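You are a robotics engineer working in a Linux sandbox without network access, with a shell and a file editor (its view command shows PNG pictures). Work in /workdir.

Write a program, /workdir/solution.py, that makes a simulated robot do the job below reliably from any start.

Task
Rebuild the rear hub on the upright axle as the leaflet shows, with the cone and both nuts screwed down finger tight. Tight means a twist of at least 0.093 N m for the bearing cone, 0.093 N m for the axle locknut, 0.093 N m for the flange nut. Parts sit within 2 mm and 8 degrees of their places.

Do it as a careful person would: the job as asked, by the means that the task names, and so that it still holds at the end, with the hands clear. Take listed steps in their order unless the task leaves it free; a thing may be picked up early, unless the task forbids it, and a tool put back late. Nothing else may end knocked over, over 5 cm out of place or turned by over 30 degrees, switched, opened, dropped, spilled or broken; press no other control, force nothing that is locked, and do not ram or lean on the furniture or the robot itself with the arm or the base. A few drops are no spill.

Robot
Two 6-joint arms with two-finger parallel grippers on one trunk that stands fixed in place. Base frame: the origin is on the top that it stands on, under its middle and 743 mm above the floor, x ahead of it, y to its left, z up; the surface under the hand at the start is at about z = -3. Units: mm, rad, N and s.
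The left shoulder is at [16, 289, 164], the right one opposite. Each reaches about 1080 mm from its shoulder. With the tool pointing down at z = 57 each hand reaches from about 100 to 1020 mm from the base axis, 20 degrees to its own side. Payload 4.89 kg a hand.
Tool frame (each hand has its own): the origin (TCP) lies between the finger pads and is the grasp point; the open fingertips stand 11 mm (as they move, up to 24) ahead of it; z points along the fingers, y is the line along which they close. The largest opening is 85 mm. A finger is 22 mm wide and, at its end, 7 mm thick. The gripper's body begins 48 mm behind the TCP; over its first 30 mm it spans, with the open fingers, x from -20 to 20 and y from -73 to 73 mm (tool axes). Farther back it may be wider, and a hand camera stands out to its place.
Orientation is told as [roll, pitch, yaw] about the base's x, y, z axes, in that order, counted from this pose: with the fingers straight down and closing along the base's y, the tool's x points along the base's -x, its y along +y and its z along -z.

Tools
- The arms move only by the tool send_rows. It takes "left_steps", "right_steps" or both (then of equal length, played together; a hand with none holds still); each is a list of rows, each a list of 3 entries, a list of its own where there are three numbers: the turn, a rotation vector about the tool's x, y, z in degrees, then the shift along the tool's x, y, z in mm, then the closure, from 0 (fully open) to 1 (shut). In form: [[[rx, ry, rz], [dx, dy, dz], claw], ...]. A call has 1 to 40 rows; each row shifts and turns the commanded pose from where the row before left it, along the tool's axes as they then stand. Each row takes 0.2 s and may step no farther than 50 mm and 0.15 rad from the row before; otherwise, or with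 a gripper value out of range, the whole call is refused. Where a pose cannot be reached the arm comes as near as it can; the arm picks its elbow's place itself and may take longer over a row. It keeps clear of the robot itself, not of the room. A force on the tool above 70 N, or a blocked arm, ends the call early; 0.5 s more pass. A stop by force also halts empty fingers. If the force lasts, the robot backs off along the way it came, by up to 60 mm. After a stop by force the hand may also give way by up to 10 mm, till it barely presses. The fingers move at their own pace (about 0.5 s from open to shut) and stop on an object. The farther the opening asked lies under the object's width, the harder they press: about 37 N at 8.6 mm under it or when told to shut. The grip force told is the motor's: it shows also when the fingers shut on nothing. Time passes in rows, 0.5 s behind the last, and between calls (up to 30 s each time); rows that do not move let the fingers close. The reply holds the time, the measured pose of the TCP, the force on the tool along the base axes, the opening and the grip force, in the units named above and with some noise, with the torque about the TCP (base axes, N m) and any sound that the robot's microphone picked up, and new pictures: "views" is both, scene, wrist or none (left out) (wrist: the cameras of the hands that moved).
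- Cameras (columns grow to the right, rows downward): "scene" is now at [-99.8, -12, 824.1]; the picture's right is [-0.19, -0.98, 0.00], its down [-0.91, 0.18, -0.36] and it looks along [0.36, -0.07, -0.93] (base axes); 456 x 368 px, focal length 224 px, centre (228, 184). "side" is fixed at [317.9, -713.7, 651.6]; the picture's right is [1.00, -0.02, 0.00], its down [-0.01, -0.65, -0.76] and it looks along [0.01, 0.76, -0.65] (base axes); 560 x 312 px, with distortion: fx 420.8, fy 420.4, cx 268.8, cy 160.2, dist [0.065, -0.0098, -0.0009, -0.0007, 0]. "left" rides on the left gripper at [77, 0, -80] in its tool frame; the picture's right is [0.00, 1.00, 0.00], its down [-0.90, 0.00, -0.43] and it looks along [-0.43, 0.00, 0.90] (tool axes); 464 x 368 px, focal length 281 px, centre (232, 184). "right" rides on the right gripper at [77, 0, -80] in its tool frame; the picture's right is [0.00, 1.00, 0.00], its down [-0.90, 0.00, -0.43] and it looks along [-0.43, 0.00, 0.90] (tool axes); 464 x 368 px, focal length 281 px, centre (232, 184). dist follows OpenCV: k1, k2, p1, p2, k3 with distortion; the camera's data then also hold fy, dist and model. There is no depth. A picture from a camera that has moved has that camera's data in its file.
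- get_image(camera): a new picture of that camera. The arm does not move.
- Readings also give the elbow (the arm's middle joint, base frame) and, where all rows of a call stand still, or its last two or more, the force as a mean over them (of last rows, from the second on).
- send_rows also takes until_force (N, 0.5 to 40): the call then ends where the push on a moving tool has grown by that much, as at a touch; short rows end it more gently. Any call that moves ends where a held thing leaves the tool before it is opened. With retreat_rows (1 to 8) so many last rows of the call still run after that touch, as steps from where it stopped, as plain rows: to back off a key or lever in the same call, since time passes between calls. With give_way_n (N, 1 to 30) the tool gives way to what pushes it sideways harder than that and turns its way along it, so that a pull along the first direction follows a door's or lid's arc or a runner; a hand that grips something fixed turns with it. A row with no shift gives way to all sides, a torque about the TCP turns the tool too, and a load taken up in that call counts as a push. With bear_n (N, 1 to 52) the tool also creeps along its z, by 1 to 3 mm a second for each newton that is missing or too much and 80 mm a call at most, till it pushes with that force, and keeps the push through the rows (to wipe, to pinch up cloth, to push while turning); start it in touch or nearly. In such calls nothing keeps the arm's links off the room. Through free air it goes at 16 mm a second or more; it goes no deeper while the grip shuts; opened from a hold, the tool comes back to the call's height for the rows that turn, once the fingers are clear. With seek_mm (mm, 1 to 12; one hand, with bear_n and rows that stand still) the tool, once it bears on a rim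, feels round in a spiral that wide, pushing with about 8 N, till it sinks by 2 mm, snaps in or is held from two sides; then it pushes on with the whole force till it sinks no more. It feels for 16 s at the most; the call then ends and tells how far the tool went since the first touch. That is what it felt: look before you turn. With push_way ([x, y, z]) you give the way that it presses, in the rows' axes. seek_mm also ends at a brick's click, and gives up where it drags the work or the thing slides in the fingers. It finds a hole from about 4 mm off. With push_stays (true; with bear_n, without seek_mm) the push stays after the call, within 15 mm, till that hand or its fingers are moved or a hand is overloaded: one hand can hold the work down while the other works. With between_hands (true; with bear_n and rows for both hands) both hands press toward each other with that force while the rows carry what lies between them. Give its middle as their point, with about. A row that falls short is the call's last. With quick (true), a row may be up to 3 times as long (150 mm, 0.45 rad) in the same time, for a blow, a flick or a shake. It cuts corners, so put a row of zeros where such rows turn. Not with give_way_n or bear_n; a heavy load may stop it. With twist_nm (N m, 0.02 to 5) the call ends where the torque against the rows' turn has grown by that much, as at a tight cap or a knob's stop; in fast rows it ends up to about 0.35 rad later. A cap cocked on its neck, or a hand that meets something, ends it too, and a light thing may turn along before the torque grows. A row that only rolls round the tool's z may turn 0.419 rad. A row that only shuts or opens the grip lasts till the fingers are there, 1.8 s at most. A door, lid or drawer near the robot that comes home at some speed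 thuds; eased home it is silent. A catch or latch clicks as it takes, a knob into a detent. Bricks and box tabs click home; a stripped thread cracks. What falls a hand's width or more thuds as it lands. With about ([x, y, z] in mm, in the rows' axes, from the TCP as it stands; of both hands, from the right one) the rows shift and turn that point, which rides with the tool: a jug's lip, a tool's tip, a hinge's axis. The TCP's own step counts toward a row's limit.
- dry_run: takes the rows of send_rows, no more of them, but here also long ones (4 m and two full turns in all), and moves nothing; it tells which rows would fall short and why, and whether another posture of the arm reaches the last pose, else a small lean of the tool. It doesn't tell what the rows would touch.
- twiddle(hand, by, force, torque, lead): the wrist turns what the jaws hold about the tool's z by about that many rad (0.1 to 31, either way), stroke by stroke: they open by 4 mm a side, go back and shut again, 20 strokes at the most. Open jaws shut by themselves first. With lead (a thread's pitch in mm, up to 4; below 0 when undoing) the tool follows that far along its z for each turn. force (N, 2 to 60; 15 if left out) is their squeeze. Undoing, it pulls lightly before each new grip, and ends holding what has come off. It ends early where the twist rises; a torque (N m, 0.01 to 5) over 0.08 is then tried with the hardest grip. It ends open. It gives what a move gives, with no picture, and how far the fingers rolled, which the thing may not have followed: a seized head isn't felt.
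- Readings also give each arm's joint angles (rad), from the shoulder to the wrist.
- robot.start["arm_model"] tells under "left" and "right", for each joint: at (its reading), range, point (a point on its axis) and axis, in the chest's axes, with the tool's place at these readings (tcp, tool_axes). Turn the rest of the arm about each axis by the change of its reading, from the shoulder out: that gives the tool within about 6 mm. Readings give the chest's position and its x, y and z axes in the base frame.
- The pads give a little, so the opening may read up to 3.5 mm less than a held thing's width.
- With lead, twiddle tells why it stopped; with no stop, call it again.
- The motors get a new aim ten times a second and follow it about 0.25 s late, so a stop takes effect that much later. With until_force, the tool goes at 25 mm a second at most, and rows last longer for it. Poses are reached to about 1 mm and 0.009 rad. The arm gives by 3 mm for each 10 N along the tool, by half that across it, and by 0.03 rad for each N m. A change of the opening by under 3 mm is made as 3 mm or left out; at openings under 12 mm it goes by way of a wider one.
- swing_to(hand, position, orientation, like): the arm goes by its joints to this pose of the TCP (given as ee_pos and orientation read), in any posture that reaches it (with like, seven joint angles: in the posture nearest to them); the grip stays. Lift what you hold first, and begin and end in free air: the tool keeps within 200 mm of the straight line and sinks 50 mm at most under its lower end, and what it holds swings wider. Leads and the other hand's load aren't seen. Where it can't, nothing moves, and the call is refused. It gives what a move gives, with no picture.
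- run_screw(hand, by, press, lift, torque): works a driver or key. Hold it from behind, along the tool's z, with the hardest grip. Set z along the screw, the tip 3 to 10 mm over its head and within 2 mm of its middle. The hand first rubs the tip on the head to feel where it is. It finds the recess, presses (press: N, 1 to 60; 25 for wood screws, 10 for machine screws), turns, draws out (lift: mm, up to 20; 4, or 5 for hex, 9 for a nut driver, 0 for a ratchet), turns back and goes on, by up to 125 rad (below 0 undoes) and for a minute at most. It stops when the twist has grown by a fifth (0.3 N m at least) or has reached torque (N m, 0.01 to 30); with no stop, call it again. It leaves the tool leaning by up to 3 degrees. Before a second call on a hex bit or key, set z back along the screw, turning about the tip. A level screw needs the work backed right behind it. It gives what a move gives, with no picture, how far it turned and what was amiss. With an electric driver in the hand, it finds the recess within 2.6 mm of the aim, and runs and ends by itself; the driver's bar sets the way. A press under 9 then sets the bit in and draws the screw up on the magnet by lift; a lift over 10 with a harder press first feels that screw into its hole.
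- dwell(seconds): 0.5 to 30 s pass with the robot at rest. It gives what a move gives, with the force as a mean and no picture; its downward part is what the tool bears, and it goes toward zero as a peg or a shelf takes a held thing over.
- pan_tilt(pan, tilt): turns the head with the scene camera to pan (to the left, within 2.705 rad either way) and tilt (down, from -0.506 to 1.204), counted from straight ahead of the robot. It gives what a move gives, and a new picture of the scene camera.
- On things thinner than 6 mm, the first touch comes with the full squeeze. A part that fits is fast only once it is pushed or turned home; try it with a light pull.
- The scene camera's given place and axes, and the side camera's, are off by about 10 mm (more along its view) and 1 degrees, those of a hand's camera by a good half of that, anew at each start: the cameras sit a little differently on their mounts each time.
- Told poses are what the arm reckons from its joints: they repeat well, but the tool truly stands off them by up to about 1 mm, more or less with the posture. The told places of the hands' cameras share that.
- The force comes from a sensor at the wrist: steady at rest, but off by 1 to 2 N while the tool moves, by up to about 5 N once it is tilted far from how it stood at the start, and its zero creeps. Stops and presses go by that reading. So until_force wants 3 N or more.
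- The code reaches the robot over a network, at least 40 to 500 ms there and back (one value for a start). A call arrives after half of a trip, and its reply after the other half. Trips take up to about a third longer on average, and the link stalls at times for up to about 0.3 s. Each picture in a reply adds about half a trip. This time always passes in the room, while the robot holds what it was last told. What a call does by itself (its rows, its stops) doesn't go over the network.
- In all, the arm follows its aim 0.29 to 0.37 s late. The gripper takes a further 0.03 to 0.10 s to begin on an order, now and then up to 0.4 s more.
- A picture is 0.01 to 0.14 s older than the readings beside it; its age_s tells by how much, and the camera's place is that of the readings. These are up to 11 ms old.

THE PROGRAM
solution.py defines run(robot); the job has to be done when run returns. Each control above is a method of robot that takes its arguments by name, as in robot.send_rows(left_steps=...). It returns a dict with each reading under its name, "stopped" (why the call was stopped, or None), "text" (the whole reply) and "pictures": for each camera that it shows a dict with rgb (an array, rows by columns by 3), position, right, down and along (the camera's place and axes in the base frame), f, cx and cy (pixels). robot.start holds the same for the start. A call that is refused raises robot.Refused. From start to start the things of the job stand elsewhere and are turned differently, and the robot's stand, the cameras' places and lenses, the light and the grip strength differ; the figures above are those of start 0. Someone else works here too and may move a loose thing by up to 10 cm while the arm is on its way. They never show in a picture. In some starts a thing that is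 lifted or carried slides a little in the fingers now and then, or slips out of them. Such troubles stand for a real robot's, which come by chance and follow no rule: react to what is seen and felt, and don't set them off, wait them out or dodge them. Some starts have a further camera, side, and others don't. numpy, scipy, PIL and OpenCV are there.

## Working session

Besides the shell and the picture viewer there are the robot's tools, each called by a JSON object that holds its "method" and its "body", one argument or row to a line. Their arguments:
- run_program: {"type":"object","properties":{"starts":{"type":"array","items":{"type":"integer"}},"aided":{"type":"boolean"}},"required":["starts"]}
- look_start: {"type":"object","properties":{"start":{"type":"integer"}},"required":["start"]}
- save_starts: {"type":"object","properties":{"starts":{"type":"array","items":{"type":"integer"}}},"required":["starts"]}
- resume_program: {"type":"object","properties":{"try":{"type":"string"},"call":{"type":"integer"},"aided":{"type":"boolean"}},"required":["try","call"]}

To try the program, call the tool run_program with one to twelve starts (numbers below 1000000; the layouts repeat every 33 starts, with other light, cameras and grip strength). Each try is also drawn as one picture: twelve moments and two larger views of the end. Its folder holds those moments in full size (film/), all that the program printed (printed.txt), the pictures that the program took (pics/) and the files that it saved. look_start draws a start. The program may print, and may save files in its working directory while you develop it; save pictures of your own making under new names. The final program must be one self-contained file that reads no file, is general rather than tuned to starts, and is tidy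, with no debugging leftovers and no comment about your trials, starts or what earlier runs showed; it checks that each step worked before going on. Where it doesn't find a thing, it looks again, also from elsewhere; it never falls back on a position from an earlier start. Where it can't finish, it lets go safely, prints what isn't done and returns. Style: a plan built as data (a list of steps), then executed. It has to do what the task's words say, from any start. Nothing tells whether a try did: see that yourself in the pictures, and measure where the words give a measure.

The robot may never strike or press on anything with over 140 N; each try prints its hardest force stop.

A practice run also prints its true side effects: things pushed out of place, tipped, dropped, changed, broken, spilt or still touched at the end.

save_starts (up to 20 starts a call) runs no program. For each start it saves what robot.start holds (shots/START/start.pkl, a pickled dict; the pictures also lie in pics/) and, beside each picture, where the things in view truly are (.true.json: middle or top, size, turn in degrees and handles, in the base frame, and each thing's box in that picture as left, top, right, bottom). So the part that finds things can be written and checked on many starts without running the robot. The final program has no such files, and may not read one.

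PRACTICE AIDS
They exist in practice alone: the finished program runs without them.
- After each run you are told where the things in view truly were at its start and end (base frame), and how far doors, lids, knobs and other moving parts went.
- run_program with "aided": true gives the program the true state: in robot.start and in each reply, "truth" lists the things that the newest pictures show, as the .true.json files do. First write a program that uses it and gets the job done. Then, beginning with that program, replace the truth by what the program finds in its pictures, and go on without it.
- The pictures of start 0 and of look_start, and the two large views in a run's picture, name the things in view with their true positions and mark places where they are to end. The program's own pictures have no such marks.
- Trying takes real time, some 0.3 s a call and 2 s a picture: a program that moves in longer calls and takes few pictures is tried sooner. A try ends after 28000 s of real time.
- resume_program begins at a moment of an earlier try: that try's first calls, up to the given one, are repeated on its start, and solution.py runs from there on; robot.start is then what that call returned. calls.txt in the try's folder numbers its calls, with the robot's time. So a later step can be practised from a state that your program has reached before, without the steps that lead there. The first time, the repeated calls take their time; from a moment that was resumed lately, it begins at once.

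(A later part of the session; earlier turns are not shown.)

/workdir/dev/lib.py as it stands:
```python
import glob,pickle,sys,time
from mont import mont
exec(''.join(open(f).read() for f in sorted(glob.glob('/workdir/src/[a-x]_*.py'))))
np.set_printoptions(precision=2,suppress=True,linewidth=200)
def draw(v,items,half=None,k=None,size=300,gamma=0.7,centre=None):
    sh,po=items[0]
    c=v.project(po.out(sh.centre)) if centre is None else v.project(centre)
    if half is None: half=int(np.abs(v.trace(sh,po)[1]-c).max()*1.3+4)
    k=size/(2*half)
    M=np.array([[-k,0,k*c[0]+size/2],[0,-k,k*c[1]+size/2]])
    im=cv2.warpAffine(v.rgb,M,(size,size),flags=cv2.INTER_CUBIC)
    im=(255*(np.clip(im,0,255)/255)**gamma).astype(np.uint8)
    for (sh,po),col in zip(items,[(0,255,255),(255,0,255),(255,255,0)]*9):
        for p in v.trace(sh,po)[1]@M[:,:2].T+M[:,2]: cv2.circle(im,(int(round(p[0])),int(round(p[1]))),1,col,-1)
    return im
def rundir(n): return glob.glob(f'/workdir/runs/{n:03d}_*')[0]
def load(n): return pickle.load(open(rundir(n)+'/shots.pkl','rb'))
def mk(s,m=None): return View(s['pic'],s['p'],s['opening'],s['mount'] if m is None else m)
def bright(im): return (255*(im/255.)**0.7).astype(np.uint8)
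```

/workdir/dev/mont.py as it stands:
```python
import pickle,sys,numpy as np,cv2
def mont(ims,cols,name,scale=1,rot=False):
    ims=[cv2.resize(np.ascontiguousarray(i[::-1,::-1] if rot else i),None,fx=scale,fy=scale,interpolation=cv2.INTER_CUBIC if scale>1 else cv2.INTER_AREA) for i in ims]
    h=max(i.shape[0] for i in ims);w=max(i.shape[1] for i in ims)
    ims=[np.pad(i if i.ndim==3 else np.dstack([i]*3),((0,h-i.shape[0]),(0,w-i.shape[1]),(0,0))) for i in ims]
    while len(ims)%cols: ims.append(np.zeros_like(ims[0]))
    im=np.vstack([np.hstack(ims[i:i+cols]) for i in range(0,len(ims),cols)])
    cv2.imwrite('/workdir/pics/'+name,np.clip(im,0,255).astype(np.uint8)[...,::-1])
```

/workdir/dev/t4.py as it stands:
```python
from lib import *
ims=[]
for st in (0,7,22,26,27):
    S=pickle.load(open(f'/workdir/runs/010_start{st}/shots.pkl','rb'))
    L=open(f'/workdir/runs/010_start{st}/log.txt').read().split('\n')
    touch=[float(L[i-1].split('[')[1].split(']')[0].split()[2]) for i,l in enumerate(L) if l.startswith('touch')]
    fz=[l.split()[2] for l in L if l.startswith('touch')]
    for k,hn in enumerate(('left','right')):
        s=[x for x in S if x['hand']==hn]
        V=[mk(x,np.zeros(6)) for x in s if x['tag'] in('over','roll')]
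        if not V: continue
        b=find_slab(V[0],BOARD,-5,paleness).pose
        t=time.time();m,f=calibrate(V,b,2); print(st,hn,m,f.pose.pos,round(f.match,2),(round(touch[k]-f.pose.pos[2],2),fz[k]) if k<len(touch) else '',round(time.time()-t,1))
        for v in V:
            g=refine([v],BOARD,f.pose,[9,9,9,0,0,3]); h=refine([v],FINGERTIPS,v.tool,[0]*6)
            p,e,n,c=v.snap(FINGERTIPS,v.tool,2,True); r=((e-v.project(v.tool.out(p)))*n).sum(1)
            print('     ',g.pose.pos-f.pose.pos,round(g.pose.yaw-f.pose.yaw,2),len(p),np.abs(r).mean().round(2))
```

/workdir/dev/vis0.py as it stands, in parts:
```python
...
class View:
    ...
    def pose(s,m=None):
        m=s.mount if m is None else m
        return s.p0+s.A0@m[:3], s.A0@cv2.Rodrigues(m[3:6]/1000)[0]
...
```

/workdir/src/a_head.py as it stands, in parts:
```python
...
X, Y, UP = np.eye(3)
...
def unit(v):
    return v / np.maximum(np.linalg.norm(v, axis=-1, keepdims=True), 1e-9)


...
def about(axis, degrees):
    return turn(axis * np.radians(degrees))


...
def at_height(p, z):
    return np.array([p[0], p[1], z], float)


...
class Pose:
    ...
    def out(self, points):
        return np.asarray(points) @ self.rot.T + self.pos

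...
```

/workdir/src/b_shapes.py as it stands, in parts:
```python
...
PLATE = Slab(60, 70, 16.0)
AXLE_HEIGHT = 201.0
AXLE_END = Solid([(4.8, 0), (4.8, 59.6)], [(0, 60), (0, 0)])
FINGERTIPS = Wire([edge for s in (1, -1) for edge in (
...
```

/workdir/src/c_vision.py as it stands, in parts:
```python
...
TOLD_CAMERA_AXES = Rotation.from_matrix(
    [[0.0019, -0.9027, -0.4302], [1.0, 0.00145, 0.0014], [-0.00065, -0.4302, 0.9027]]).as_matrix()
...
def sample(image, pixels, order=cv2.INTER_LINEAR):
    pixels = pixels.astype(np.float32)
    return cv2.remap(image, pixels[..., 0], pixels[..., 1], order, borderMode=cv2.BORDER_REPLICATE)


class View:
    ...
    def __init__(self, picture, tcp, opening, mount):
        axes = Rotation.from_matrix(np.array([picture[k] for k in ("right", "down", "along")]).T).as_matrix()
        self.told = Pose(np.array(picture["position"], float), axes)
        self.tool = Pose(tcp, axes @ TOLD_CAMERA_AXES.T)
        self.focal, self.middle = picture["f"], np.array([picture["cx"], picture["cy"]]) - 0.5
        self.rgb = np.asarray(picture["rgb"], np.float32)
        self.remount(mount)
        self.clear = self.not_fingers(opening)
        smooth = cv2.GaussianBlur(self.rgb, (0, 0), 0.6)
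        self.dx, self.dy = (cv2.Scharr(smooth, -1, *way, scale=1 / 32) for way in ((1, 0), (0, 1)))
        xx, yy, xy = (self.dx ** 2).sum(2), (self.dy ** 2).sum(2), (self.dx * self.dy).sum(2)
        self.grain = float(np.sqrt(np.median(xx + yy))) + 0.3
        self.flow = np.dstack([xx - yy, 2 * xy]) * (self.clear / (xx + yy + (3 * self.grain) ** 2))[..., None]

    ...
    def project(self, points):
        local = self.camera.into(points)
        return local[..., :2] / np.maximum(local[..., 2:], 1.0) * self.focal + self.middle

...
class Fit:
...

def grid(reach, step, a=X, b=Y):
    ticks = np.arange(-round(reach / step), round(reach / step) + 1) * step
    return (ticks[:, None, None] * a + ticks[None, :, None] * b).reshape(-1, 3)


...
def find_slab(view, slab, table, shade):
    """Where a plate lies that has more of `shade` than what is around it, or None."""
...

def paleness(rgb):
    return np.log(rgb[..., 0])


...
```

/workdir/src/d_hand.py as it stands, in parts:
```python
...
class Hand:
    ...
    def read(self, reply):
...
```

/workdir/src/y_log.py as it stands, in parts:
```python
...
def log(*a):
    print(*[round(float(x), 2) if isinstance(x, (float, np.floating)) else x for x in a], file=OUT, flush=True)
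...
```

```bash
cd /workdir && python3 - <<'E'
s=open('src/c_vision.py').read()
s=s.replace("""        self.told = Pose(np.array(picture["position"], float), axes)
        self.tool = Pose(tcp, axes @ TOLD_CAMERA_AXES.T)
""","""        self.tool = Pose(tcp, axes @ TOLD_CAMERA_AXES.T)
        self.told = Pose(self.tool.out([76.3, -0.6, -80]), axes)
""")
open('src/c_vision.py','w').write(s)
E
cd dev; python3 t4.py
```

```text
0 left [ 3.65 -1.4   7.82  2.53 -1.84  4.86] [269.1  216.63   5.04] 0.86 (np.float64(24.76), '0.6') 3.1
      [ 0.19 -0.05 -0.39] -0.01 39 0.17
      [0.06 0.02 0.1 ] -0.03 40 0.07
      [-0.07  0.04  0.07] 0.01 40 0.07
      [-0.03  0.02  0.04] 0.02 38 0.17
0 right [ 1.59  3.79 -0.66  4.81 -0.74 -4.21] [ 262.53 -204.52    5.4 ] 0.98 (np.float64(24.2), '0.5') 2.6
      [-0.21 -0.4  -0.28] 0.0 39 0.12
      [ 0.09  0.01 -0.04] 0.01 39 0.12
      [ 0.12  0.06 -0.04] -0.0 40 0.1
      [-0.07  0.07  0.04] -0.01 39 0.29
7 left [ 4.01 -0.47  0.58  4.82  5.54 -8.67] [349.79 230.79   6.45] 0.84 (np.float64(24.35), '0.1') 2.8
      [ 0.26  0.43 -0.02] -0.06 37 0.16
      [-0.08  0.03 -0.18] 0.0 40 0.11
      [-0.01 -0.11 -0.08] 0.01 40 0.07
      [ 0.   -0.06 -0.05] -0.02 36 0.14
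7 right [ -5.84   0.36 -11.68   5.3    4.95  -1.33] [ 284.85 -176.86    5.99] 0.99 (np.float64(24.81), '0.8') 2.6
      [ 0.1   0.03 -0.46] -0.01 40 0.07
      [-0.02 -0.04 -0.09] 0.01 40 0.06
      [-0.01  0.01  0.05] -0.02 38 0.06
      [ 0.03 -0.01  0.17] 0.02 39 0.09
22 left [ 6.3  -3.24 13.91  5.98  0.74 -9.33] [292.86 209.79  -0.17] 0.87 (np.float64(24.17), '1.1') 2.7
      [ 0.24  0.16 -0.01] -0.02 39 0.12
      [-0.07  0.01 -0.06] -0.03 40 0.14
      [-0.03 -0.01 -0.1 ] 0.02 40 0.07
      [-0.   -0.07  0.01] 0.0 37 0.17
22 right [ 0.94 -0.12  2.02  6.82  0.51  1.95] [ 258.77 -216.82   -0.18] 0.99  2.7
      [-0.09 -0.12 -0.22] -0.0 40 0.08
      [ 0.09 -0.1  -0.01] 0.01 39 0.1
      [-0.09  0.1  -0.04] -0.01 40 0.06
      [0.09 0.04 0.07] 0.01 39 0.11
26 left [ 1.66  5.62 -1.92 -1.66 -1.54  0.33] [287.22 102.45   0.97] 0.89 (np.float64(24.63), '0.8') 2.9
      [ 0.19 -0.35 -0.51] -0.03 40 0.05
      [ 0.06  0.09 -0.08] -0.0 40 0.1
      [ 0.04 -0.02  0.01] 0.01 40 0.08
      [-0.13  0.05  0.12] 0.01 37 0.17
26 right [ 0.67  0.51 -0.53  1.99 -4.41  3.98] [ 262.01 -309.13    1.63] 0.96  2.8
      [-0.61  0.25 -0.22] 0.03 37 0.12
      [-0.01 -0.11  0.04] -0.02 40 0.09
      [ 0.01 -0.04  0.14] -0.0 39 0.09
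      [ 0.13 -0.    0.26] 0.02 39 0.22
27 left [-2.13  0.92  7.74  0.89 -9.44  1.99] [319.78 145.95  -0.28] 0.88 (np.float64(24.58), '-0.3') 2.7
      [ 0.05 -0.13 -0.38] -0.11 40 0.07
      [-0.02 -0.04 -0.04] -0.1 40 0.11
      [0.06 0.08 0.17] -0.07 40 0.1
      [-0.07  0.    0.14] 0.26 38 0.29
27 right [ 3.54  4.81  1.89 -7.9   9.91  2.65] [ 220.98 -252.33    0.01] 0.99  2.7
      [-0.08  0.11  0.29] 0.02 39 0.11
      [-0.01  0.04 -0.04] -0.02 38 0.24
      [ 0.11 -0.07 -0.04] 0.02 40 0.11
      [-0.05  0.01 -0.04] -0.01 37 0.23
```

```bash
cd /workdir/dev && cat > t7.py <<'E'
from lib import *
import json
d=pickle.load(open(f'/workdir/shots/0/start.pkl','rb'))
print(json.dumps(d['arm_model'],default=lambda a:a.tolist()))
d2=pickle.load(open(f'/workdir/shots/13/start.pkl','rb'))
print(json.dumps(d2['arm_model']['right'],default=lambda a:a.tolist()))
print(list(d))
ims=[]
for st in (0,7,22):
    S=pickle.load(open(f'/workdir/runs/010_start{st}/shots.pkl','rb'))
    ims+=[bright(s['pic']['rgb']) for s in S if s['tag']=='over']
mont(ims,3,'f1.png',1,True)
E
python3 t7.py; grep -h "fall short" ../runs/010*/log.txt | cut -c1-600 | head -8
```

```text
{"left": {"at": [0.32393, 0.16284, 0.00017, 1.38317, 1.54689, 1.57097, 0.32463], "range": [[-2.96706, 2.96706], [-1.65806, 1.95477], [0.0, 0.0], [0.03491, 2.86234], [-1.15192, 4.76475], [-2.96706, 2.96706], [-3.05433, 3.05433]], "point": [[60.0, 420.0, 0.0], [16.1, 289.2, 0.0], [16.1, 289.2, 0.0], [123.1, 391.4, 419.4], [494.6, 266.7, 429.1], [454.2, 146.3, 429.1], [549.1, 114.5, 329.2]], "axis": [[0.0, 0.0, -1.0], [0.3183, 0.948, 0.0], [0.0, 0.0, 0.0], [0.3183, 0.948, 0.0], [-0.3183, -0.948, 0.0], [0.948, -0.3183, 0.0009], [-0.0009, 0.0, 1.0]], "slides": [false, false, false, false, false, false, false], "tcp": [549.2, 114.4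, 187.2], "tool_axes": [[-1.0, -0.0006, -0.0009], [-0.0006, 1.0, 0.0], [0.0009, 0.0, -1.0]]}, "right": {"at": [-0.01501, 0.00663, 0.0, 1.73556, 1.74289, 1.57045, -0.01553], "range": [[-2.96706, 2.96706], [-1.65806, 1.95477], [0.0, 0.0], [0.03491, 2.86234], [-1.15192, 4.76475], [-2.96706, 2.96706], [-3.05433, 3.05433]], "point": [[60.0, -420.0, 0.0], [62.1, -282.0, 0.0], [62.1, -282.0, 0.0], [62.9, -413.0, 425.0], [449.1, -418.8, 358.2], [451.0, -291.8, 358.2], [551.1, -293.3, 258.2]], "axis": [[0.0, 0.0, 1.0], [0.015, 0.9999, 0.0], [0.0, 0.0, 0.0], [0.015, 0.9999, 0.0], [-0.015, -0.9999, 0.0], [-0.9999, 0.015, -0.0007], [0.0007, 0.0003, -1.0]], "slides": [false, false, false, false, false, false, false], "tcp": [551.2, -293.3, 116.2], "tool_axes": [[-1.0, -0.0005, -0.0007], [-0.0005, 1.0, 0.0003], [0.0007, 0.0003, -1.0]]}}
{"at": [0.44366, 0.07994, 0.0, 1.71985, 1.79996, 1.57027, 0.44366], "range": [[-2.96706, 2.96706], [-1.65806, 1.95477], [0.0, 0.0], [0.03491, 2.86234], [-1.15192, 4.76475], [-2.96706, 2.96706], [-3.05433, 3.05433]], "point": [[60.0, -420.0, 0.0], [0.8, -295.4, 0.0], [0.8, -295.4, 0.0], [87.6, -399.1, 423.7], [432.4, -235.2, 334.7], [377.9, -120.5, 334.7], [468.2, -77.5, 234.7]], "axis": [[0.0, 0.0, 1.0], [-0.4293, 0.9032, 0.0], [0.0, 0.0, 0.0], [-0.4293, 0.9032, 0.0], [0.4293, -0.9032, 0.0], [-0.9032, -0.4293, -0.0001], [-0.0001, 0.0005, -1.0]], "slides": [false, false, false, false, false, false, false], "tcp": [468.2, -77.5, 92.6], "tool_axes": [[-1.0, 0.0, 0.0001], [0.0, 1.0, 0.0005], [-0.0001, 0.0005, -1.0]]}
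['stopped', 'text', 'clock', 'left_ee_pos', 'left_orientation', 'left_wrist_force', 'left_wrist_torque', 'left_opening', 'left_finger_force', 'left_joint angles', 'left_elbow', 'right_ee_pos', 'right_orientation', 'right_wrist_force', 'right_wrist_torque', 'right_opening', 'right_finger_force', 'right_joint angles', 'right_elbow', 'chest position', 'chest axes', 'head pan, tilt', 'pictures', 'arm_model']
{'stopped': None, 'text': "left hand would fall short: row 1 (row 1: the arm would meet the robot's body; short by 46.0 mm and 0.0 rad; no clear posture reaches the last pose from here; it does with the tool turned by [0.192, 0.192, 0.0] rad about the base axes)", 'left hand would fall short': "row 1 (row 1: the arm would meet the robot's body; short by 46.0 mm and 0.0 rad; no clear posture reaches the last pose from here; it does with the tool turned by [0.192, 0.192, 0.0] rad about the base axes)"}
{'stopped': None, 'text': "left hand would fall short: row 1 (row 1: the arm would meet the robot's body; short by 84.0 mm and 0.663 rad; no clear posture reaches the last pose from here; it does with the tool turned by [0.087, 0.192, 0.157] rad about the base axes)", 'left hand would fall short': "row 1 (row 1: the arm would meet the robot's body; short by 84.0 mm and 0.663 rad; no clear posture reaches the last pose from here; it does with the tool turned by [0.087, 0.192, 0.157] rad about the base axes)"}
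{'stopped': None, 'text': "right hand would fall short: row 1 (row 1: the arm would meet the robot's body; short by 68.0 mm and 0.0 rad; no clear posture reaches the last pose from here; it does with the tool turned by [-0.262, 0.0, 0.0] rad about the base axes)", 'right hand would fall short': "row 1 (row 1: the arm would meet the robot's body; short by 68.0 mm and 0.0 rad; no clear posture reaches the last pose from here; it does with the tool turned by [-0.262, 0.0, 0.0] rad about the base axes)"}
{'stopped': None, 'text': "right hand would fall short: row 1 (row 1: the arm would meet the robot's body; short by 76.0 mm and 0.785 rad; no clear posture reaches the last pose from here; it does with the tool turned by [-0.122, 0.0, -0.227] rad about the base axes)", 'right hand would fall short': "row 1 (row 1: the arm would meet the robot's body; short by 76.0 mm and 0.785 rad; no clear posture reaches the last pose from here; it does with the tool turned by [-0.122, 0.0, -0.227] rad about the base axes)"}
{'stopped': None, 'text': "left hand would fall short: row 1 (row 1: the arm would meet the robot's body; short by 49.0 mm and 0.0 rad; no clear posture reaches the last pose from here; it does with the tool turned by [0.192, 0.192, 0.0] rad about the base axes)", 'left hand would fall short': "row 1 (row 1: the arm would meet the robot's body; short by 49.0 mm and 0.0 rad; no clear posture reaches the last pose from here; it does with the tool turned by [0.192, 0.192, 0.0] rad about the base axes)"}
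{'stopped': None, 'text': "left hand would fall short: row 1 (row 1: the arm would meet the robot's body; short by 89.0 mm and 0.663 rad; no clear posture reaches the last pose from here; it does with the tool turned by [0.087, 0.192, 0.157] rad about the base axes)", 'left hand would fall short': "row 1 (row 1: the arm would meet the robot's body; short by 89.0 mm and 0.663 rad; no clear posture reaches the last pose from here; it does with the tool turned by [0.087, 0.192, 0.157] rad about the base axes)"}
{'stopped': None, 'text': "left hand would fall short: row 1 (row 1: the arm would meet the robot's body; short by 32.0 mm and 0.0 rad; no clear posture reaches the last pose from here; it does with the tool turned by [0.192, 0.192, 0.0] rad about the base axes)", 'left hand would fall short': "row 1 (row 1: the arm would meet the robot's body; short by 32.0 mm and 0.0 rad; no clear posture reaches the last pose from here; it does with the tool turned by [0.192, 0.192, 0.0] rad about the base axes)"}
{'stopped': None, 'text': "left hand would fall short: row 1 (row 1: the arm would meet the robot's body; short by 100.0 mm and 0.489 rad; no clear posture reaches the last pose from here; it does with the tool turned by [0.087, 0.192, 0.157] rad about the base axes)", 'left hand would fall short': "row 1 (row 1: the arm would meet the robot's body; short by 100.0 mm and 0.489 rad; no clear posture reaches the last pose from here; it does with the tool turned by [0.087, 0.192, 0.157] rad about the base axes)"}
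```

View /workdir/pics/f1.png

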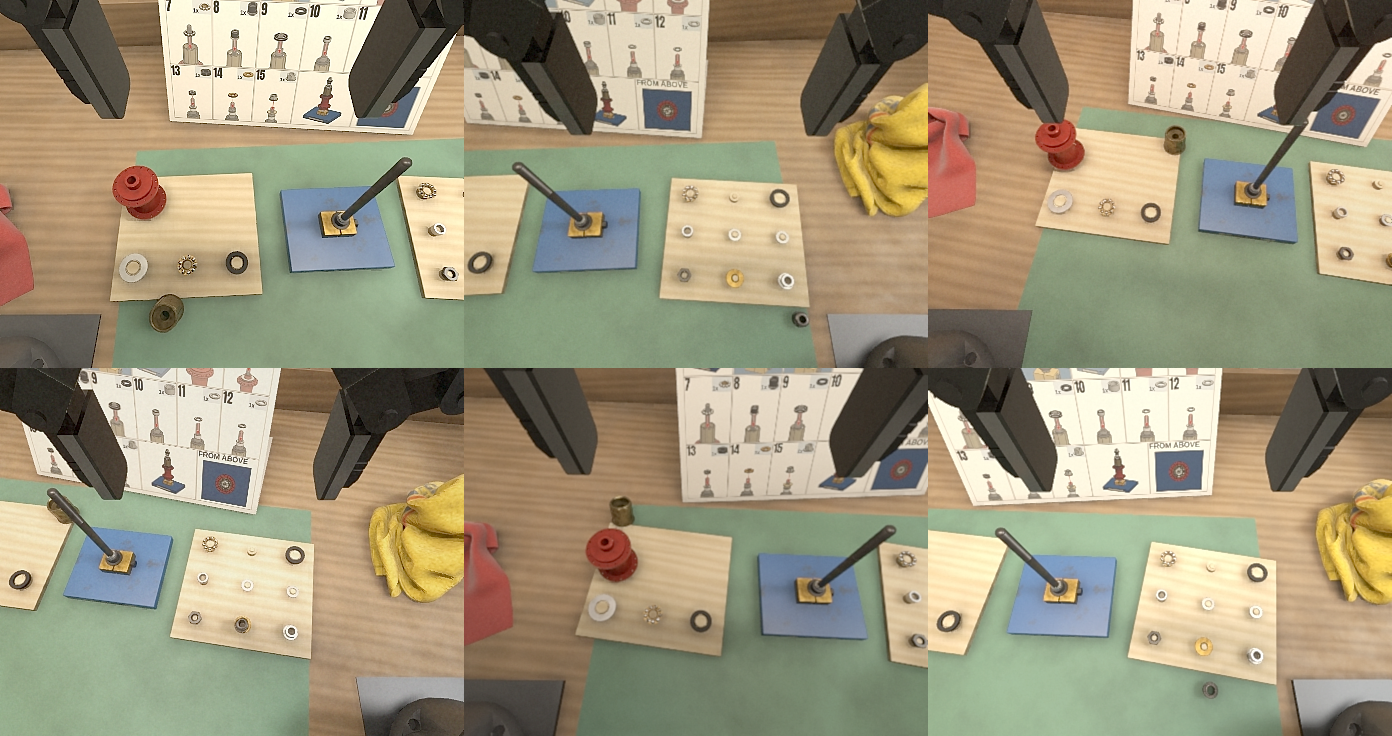

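```bash
cd /workdir && python3 - <<'E'
s=open('src/c_vision.py').read()
s=s.replace('''def paleness(rgb):''','''def find_leaflet(view, near):
    """The middle of the leaflet's lower edge; it stands somewhere ahead of `near`."""
    (depth, half, height), share = LEAFLET, np.linspace(0.05, 0.95, 10)[:, None]
    rise = np.array([depth, 0, height]) / 2
    edge = np.vstack([share * s * half * Y + 4 * UP for s in (1, -1)] + [share * rise + s * half * Y for s in (1, -1)])
    inward = 7 * np.repeat([unit(rise), unit(rise), -Y, Y], len(share), 0)
    white = np.log(cv2.GaussianBlur(view.rgb[..., 2], (0, 0), 1.5) + 4)
    places, fits = near + 130 * X + grid(160, 5), []
    for yaw in range(-24, 25, 2):
        inside, outside = (view.project(places[:, None] + (edge + s * inward) @ about(UP, yaw).T) for s in (1, -1))
        step = np.clip(sample(white, inside) - sample(white, outside), -0.4, 0.4)
        score = (step * sample(view.clear, inside) * sample(view.clear, outside)).mean(1)
        fits.append(Fit(Pose(places[score.argmax()], about(UP, yaw)), score.max()))
    return best_of(fits)


def paleness(rgb):''')
s=s.replace('''def grid(reach''','''def best_of(fits):
    return max(fits, key=lambda fit: fit.match)


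def grid(reach''')
open('src/c_vision.py','w').write(s)
s=open('src/b_shapes.py').read()
s=s.replace("AXLE_HEIGHT = 201.0\n","LEAFLET = (134.0, 210.0, 266.0)  # how far its top leans back, half its width, its height\nAXLE_HEIGHT = 201.0\n")
open('src/b_shapes.py','w').write(s)
E
cd dev; cat > t8.py <<'E'
from lib import *
import json
for st in (0,7,22,26,27):
    S=pickle.load(open(f'/workdir/runs/010_start{st}/shots.pkl','rb'))
    T={}
    for f in glob.glob(f'/workdir/shots/{st}/pics/*.true.json'):
        for t in json.load(open(f))['things']: T[t['name']]=t
    for s in S:
        if s['tag']!='over': continue
        v=mk(s,np.zeros(6)); p=find_slab(v,PLATE,-5,blueness).pose
        t=time.time();f=find_leaflet(v,at_height(p.pos,-5)); 
        L=T.get('hub leaflet'); 
        print(st,s['hand'],f.pose.pos,round(f.pose.yaw),round(f.match,2),round(time.time()-t,2), L and (np.array(L['centre'])-about(UP,L['yaw']+90)@X*96, L['yaw']+90))
E
python3 t8.py
```

```text
0 left [455.92  45.37  -5.  ] -4 0.3 0.59 (array([453.23,  51.7 , 130.  ]), -4.0)
0 right [448.92  54.23  -5.  ] -4 0.27 0.54 (array([453.23,  51.7 , 130.  ]), -4.0)
7 left [470.19   5.83  -5.  ] -14 0.31 0.55 (array([464.1 ,  10.96, 131.  ]), -12.0)
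7 right [468.35  17.01  -5.  ] -12 0.28 0.56 (array([464.1 ,  10.96, 131.  ]), -12.0)
22 left [453.06 -41.45  -5.  ] 2 0.29 0.54 (array([449.13, -30.02, 124.  ]), 3.0)
22 right [447.24 -32.64  -5.  ] 4 0.31 0.57 (array([449.13, -30.02, 124.  ]), 3.0)
26 left [ 394.91 -136.79   -5.  ] 0 0.24 0.53 (array([ 407.01, -141.68,  126.  ]), 1.0)
26 right [ 406.59 -140.32   -5.  ] 0 0.25 0.58 (array([ 407.01, -141.68,  126.  ]), 1.0)
27 left [385.35 -31.89  -5.  ] -12 0.28 0.59 (array([389.1 , -43.04, 124.  ]), -12.0)
27 right [375.79 -50.36  -5.  ] -12 0.38 0.54 (array([389.1 , -43.04, 124.  ]), -12.0)
```

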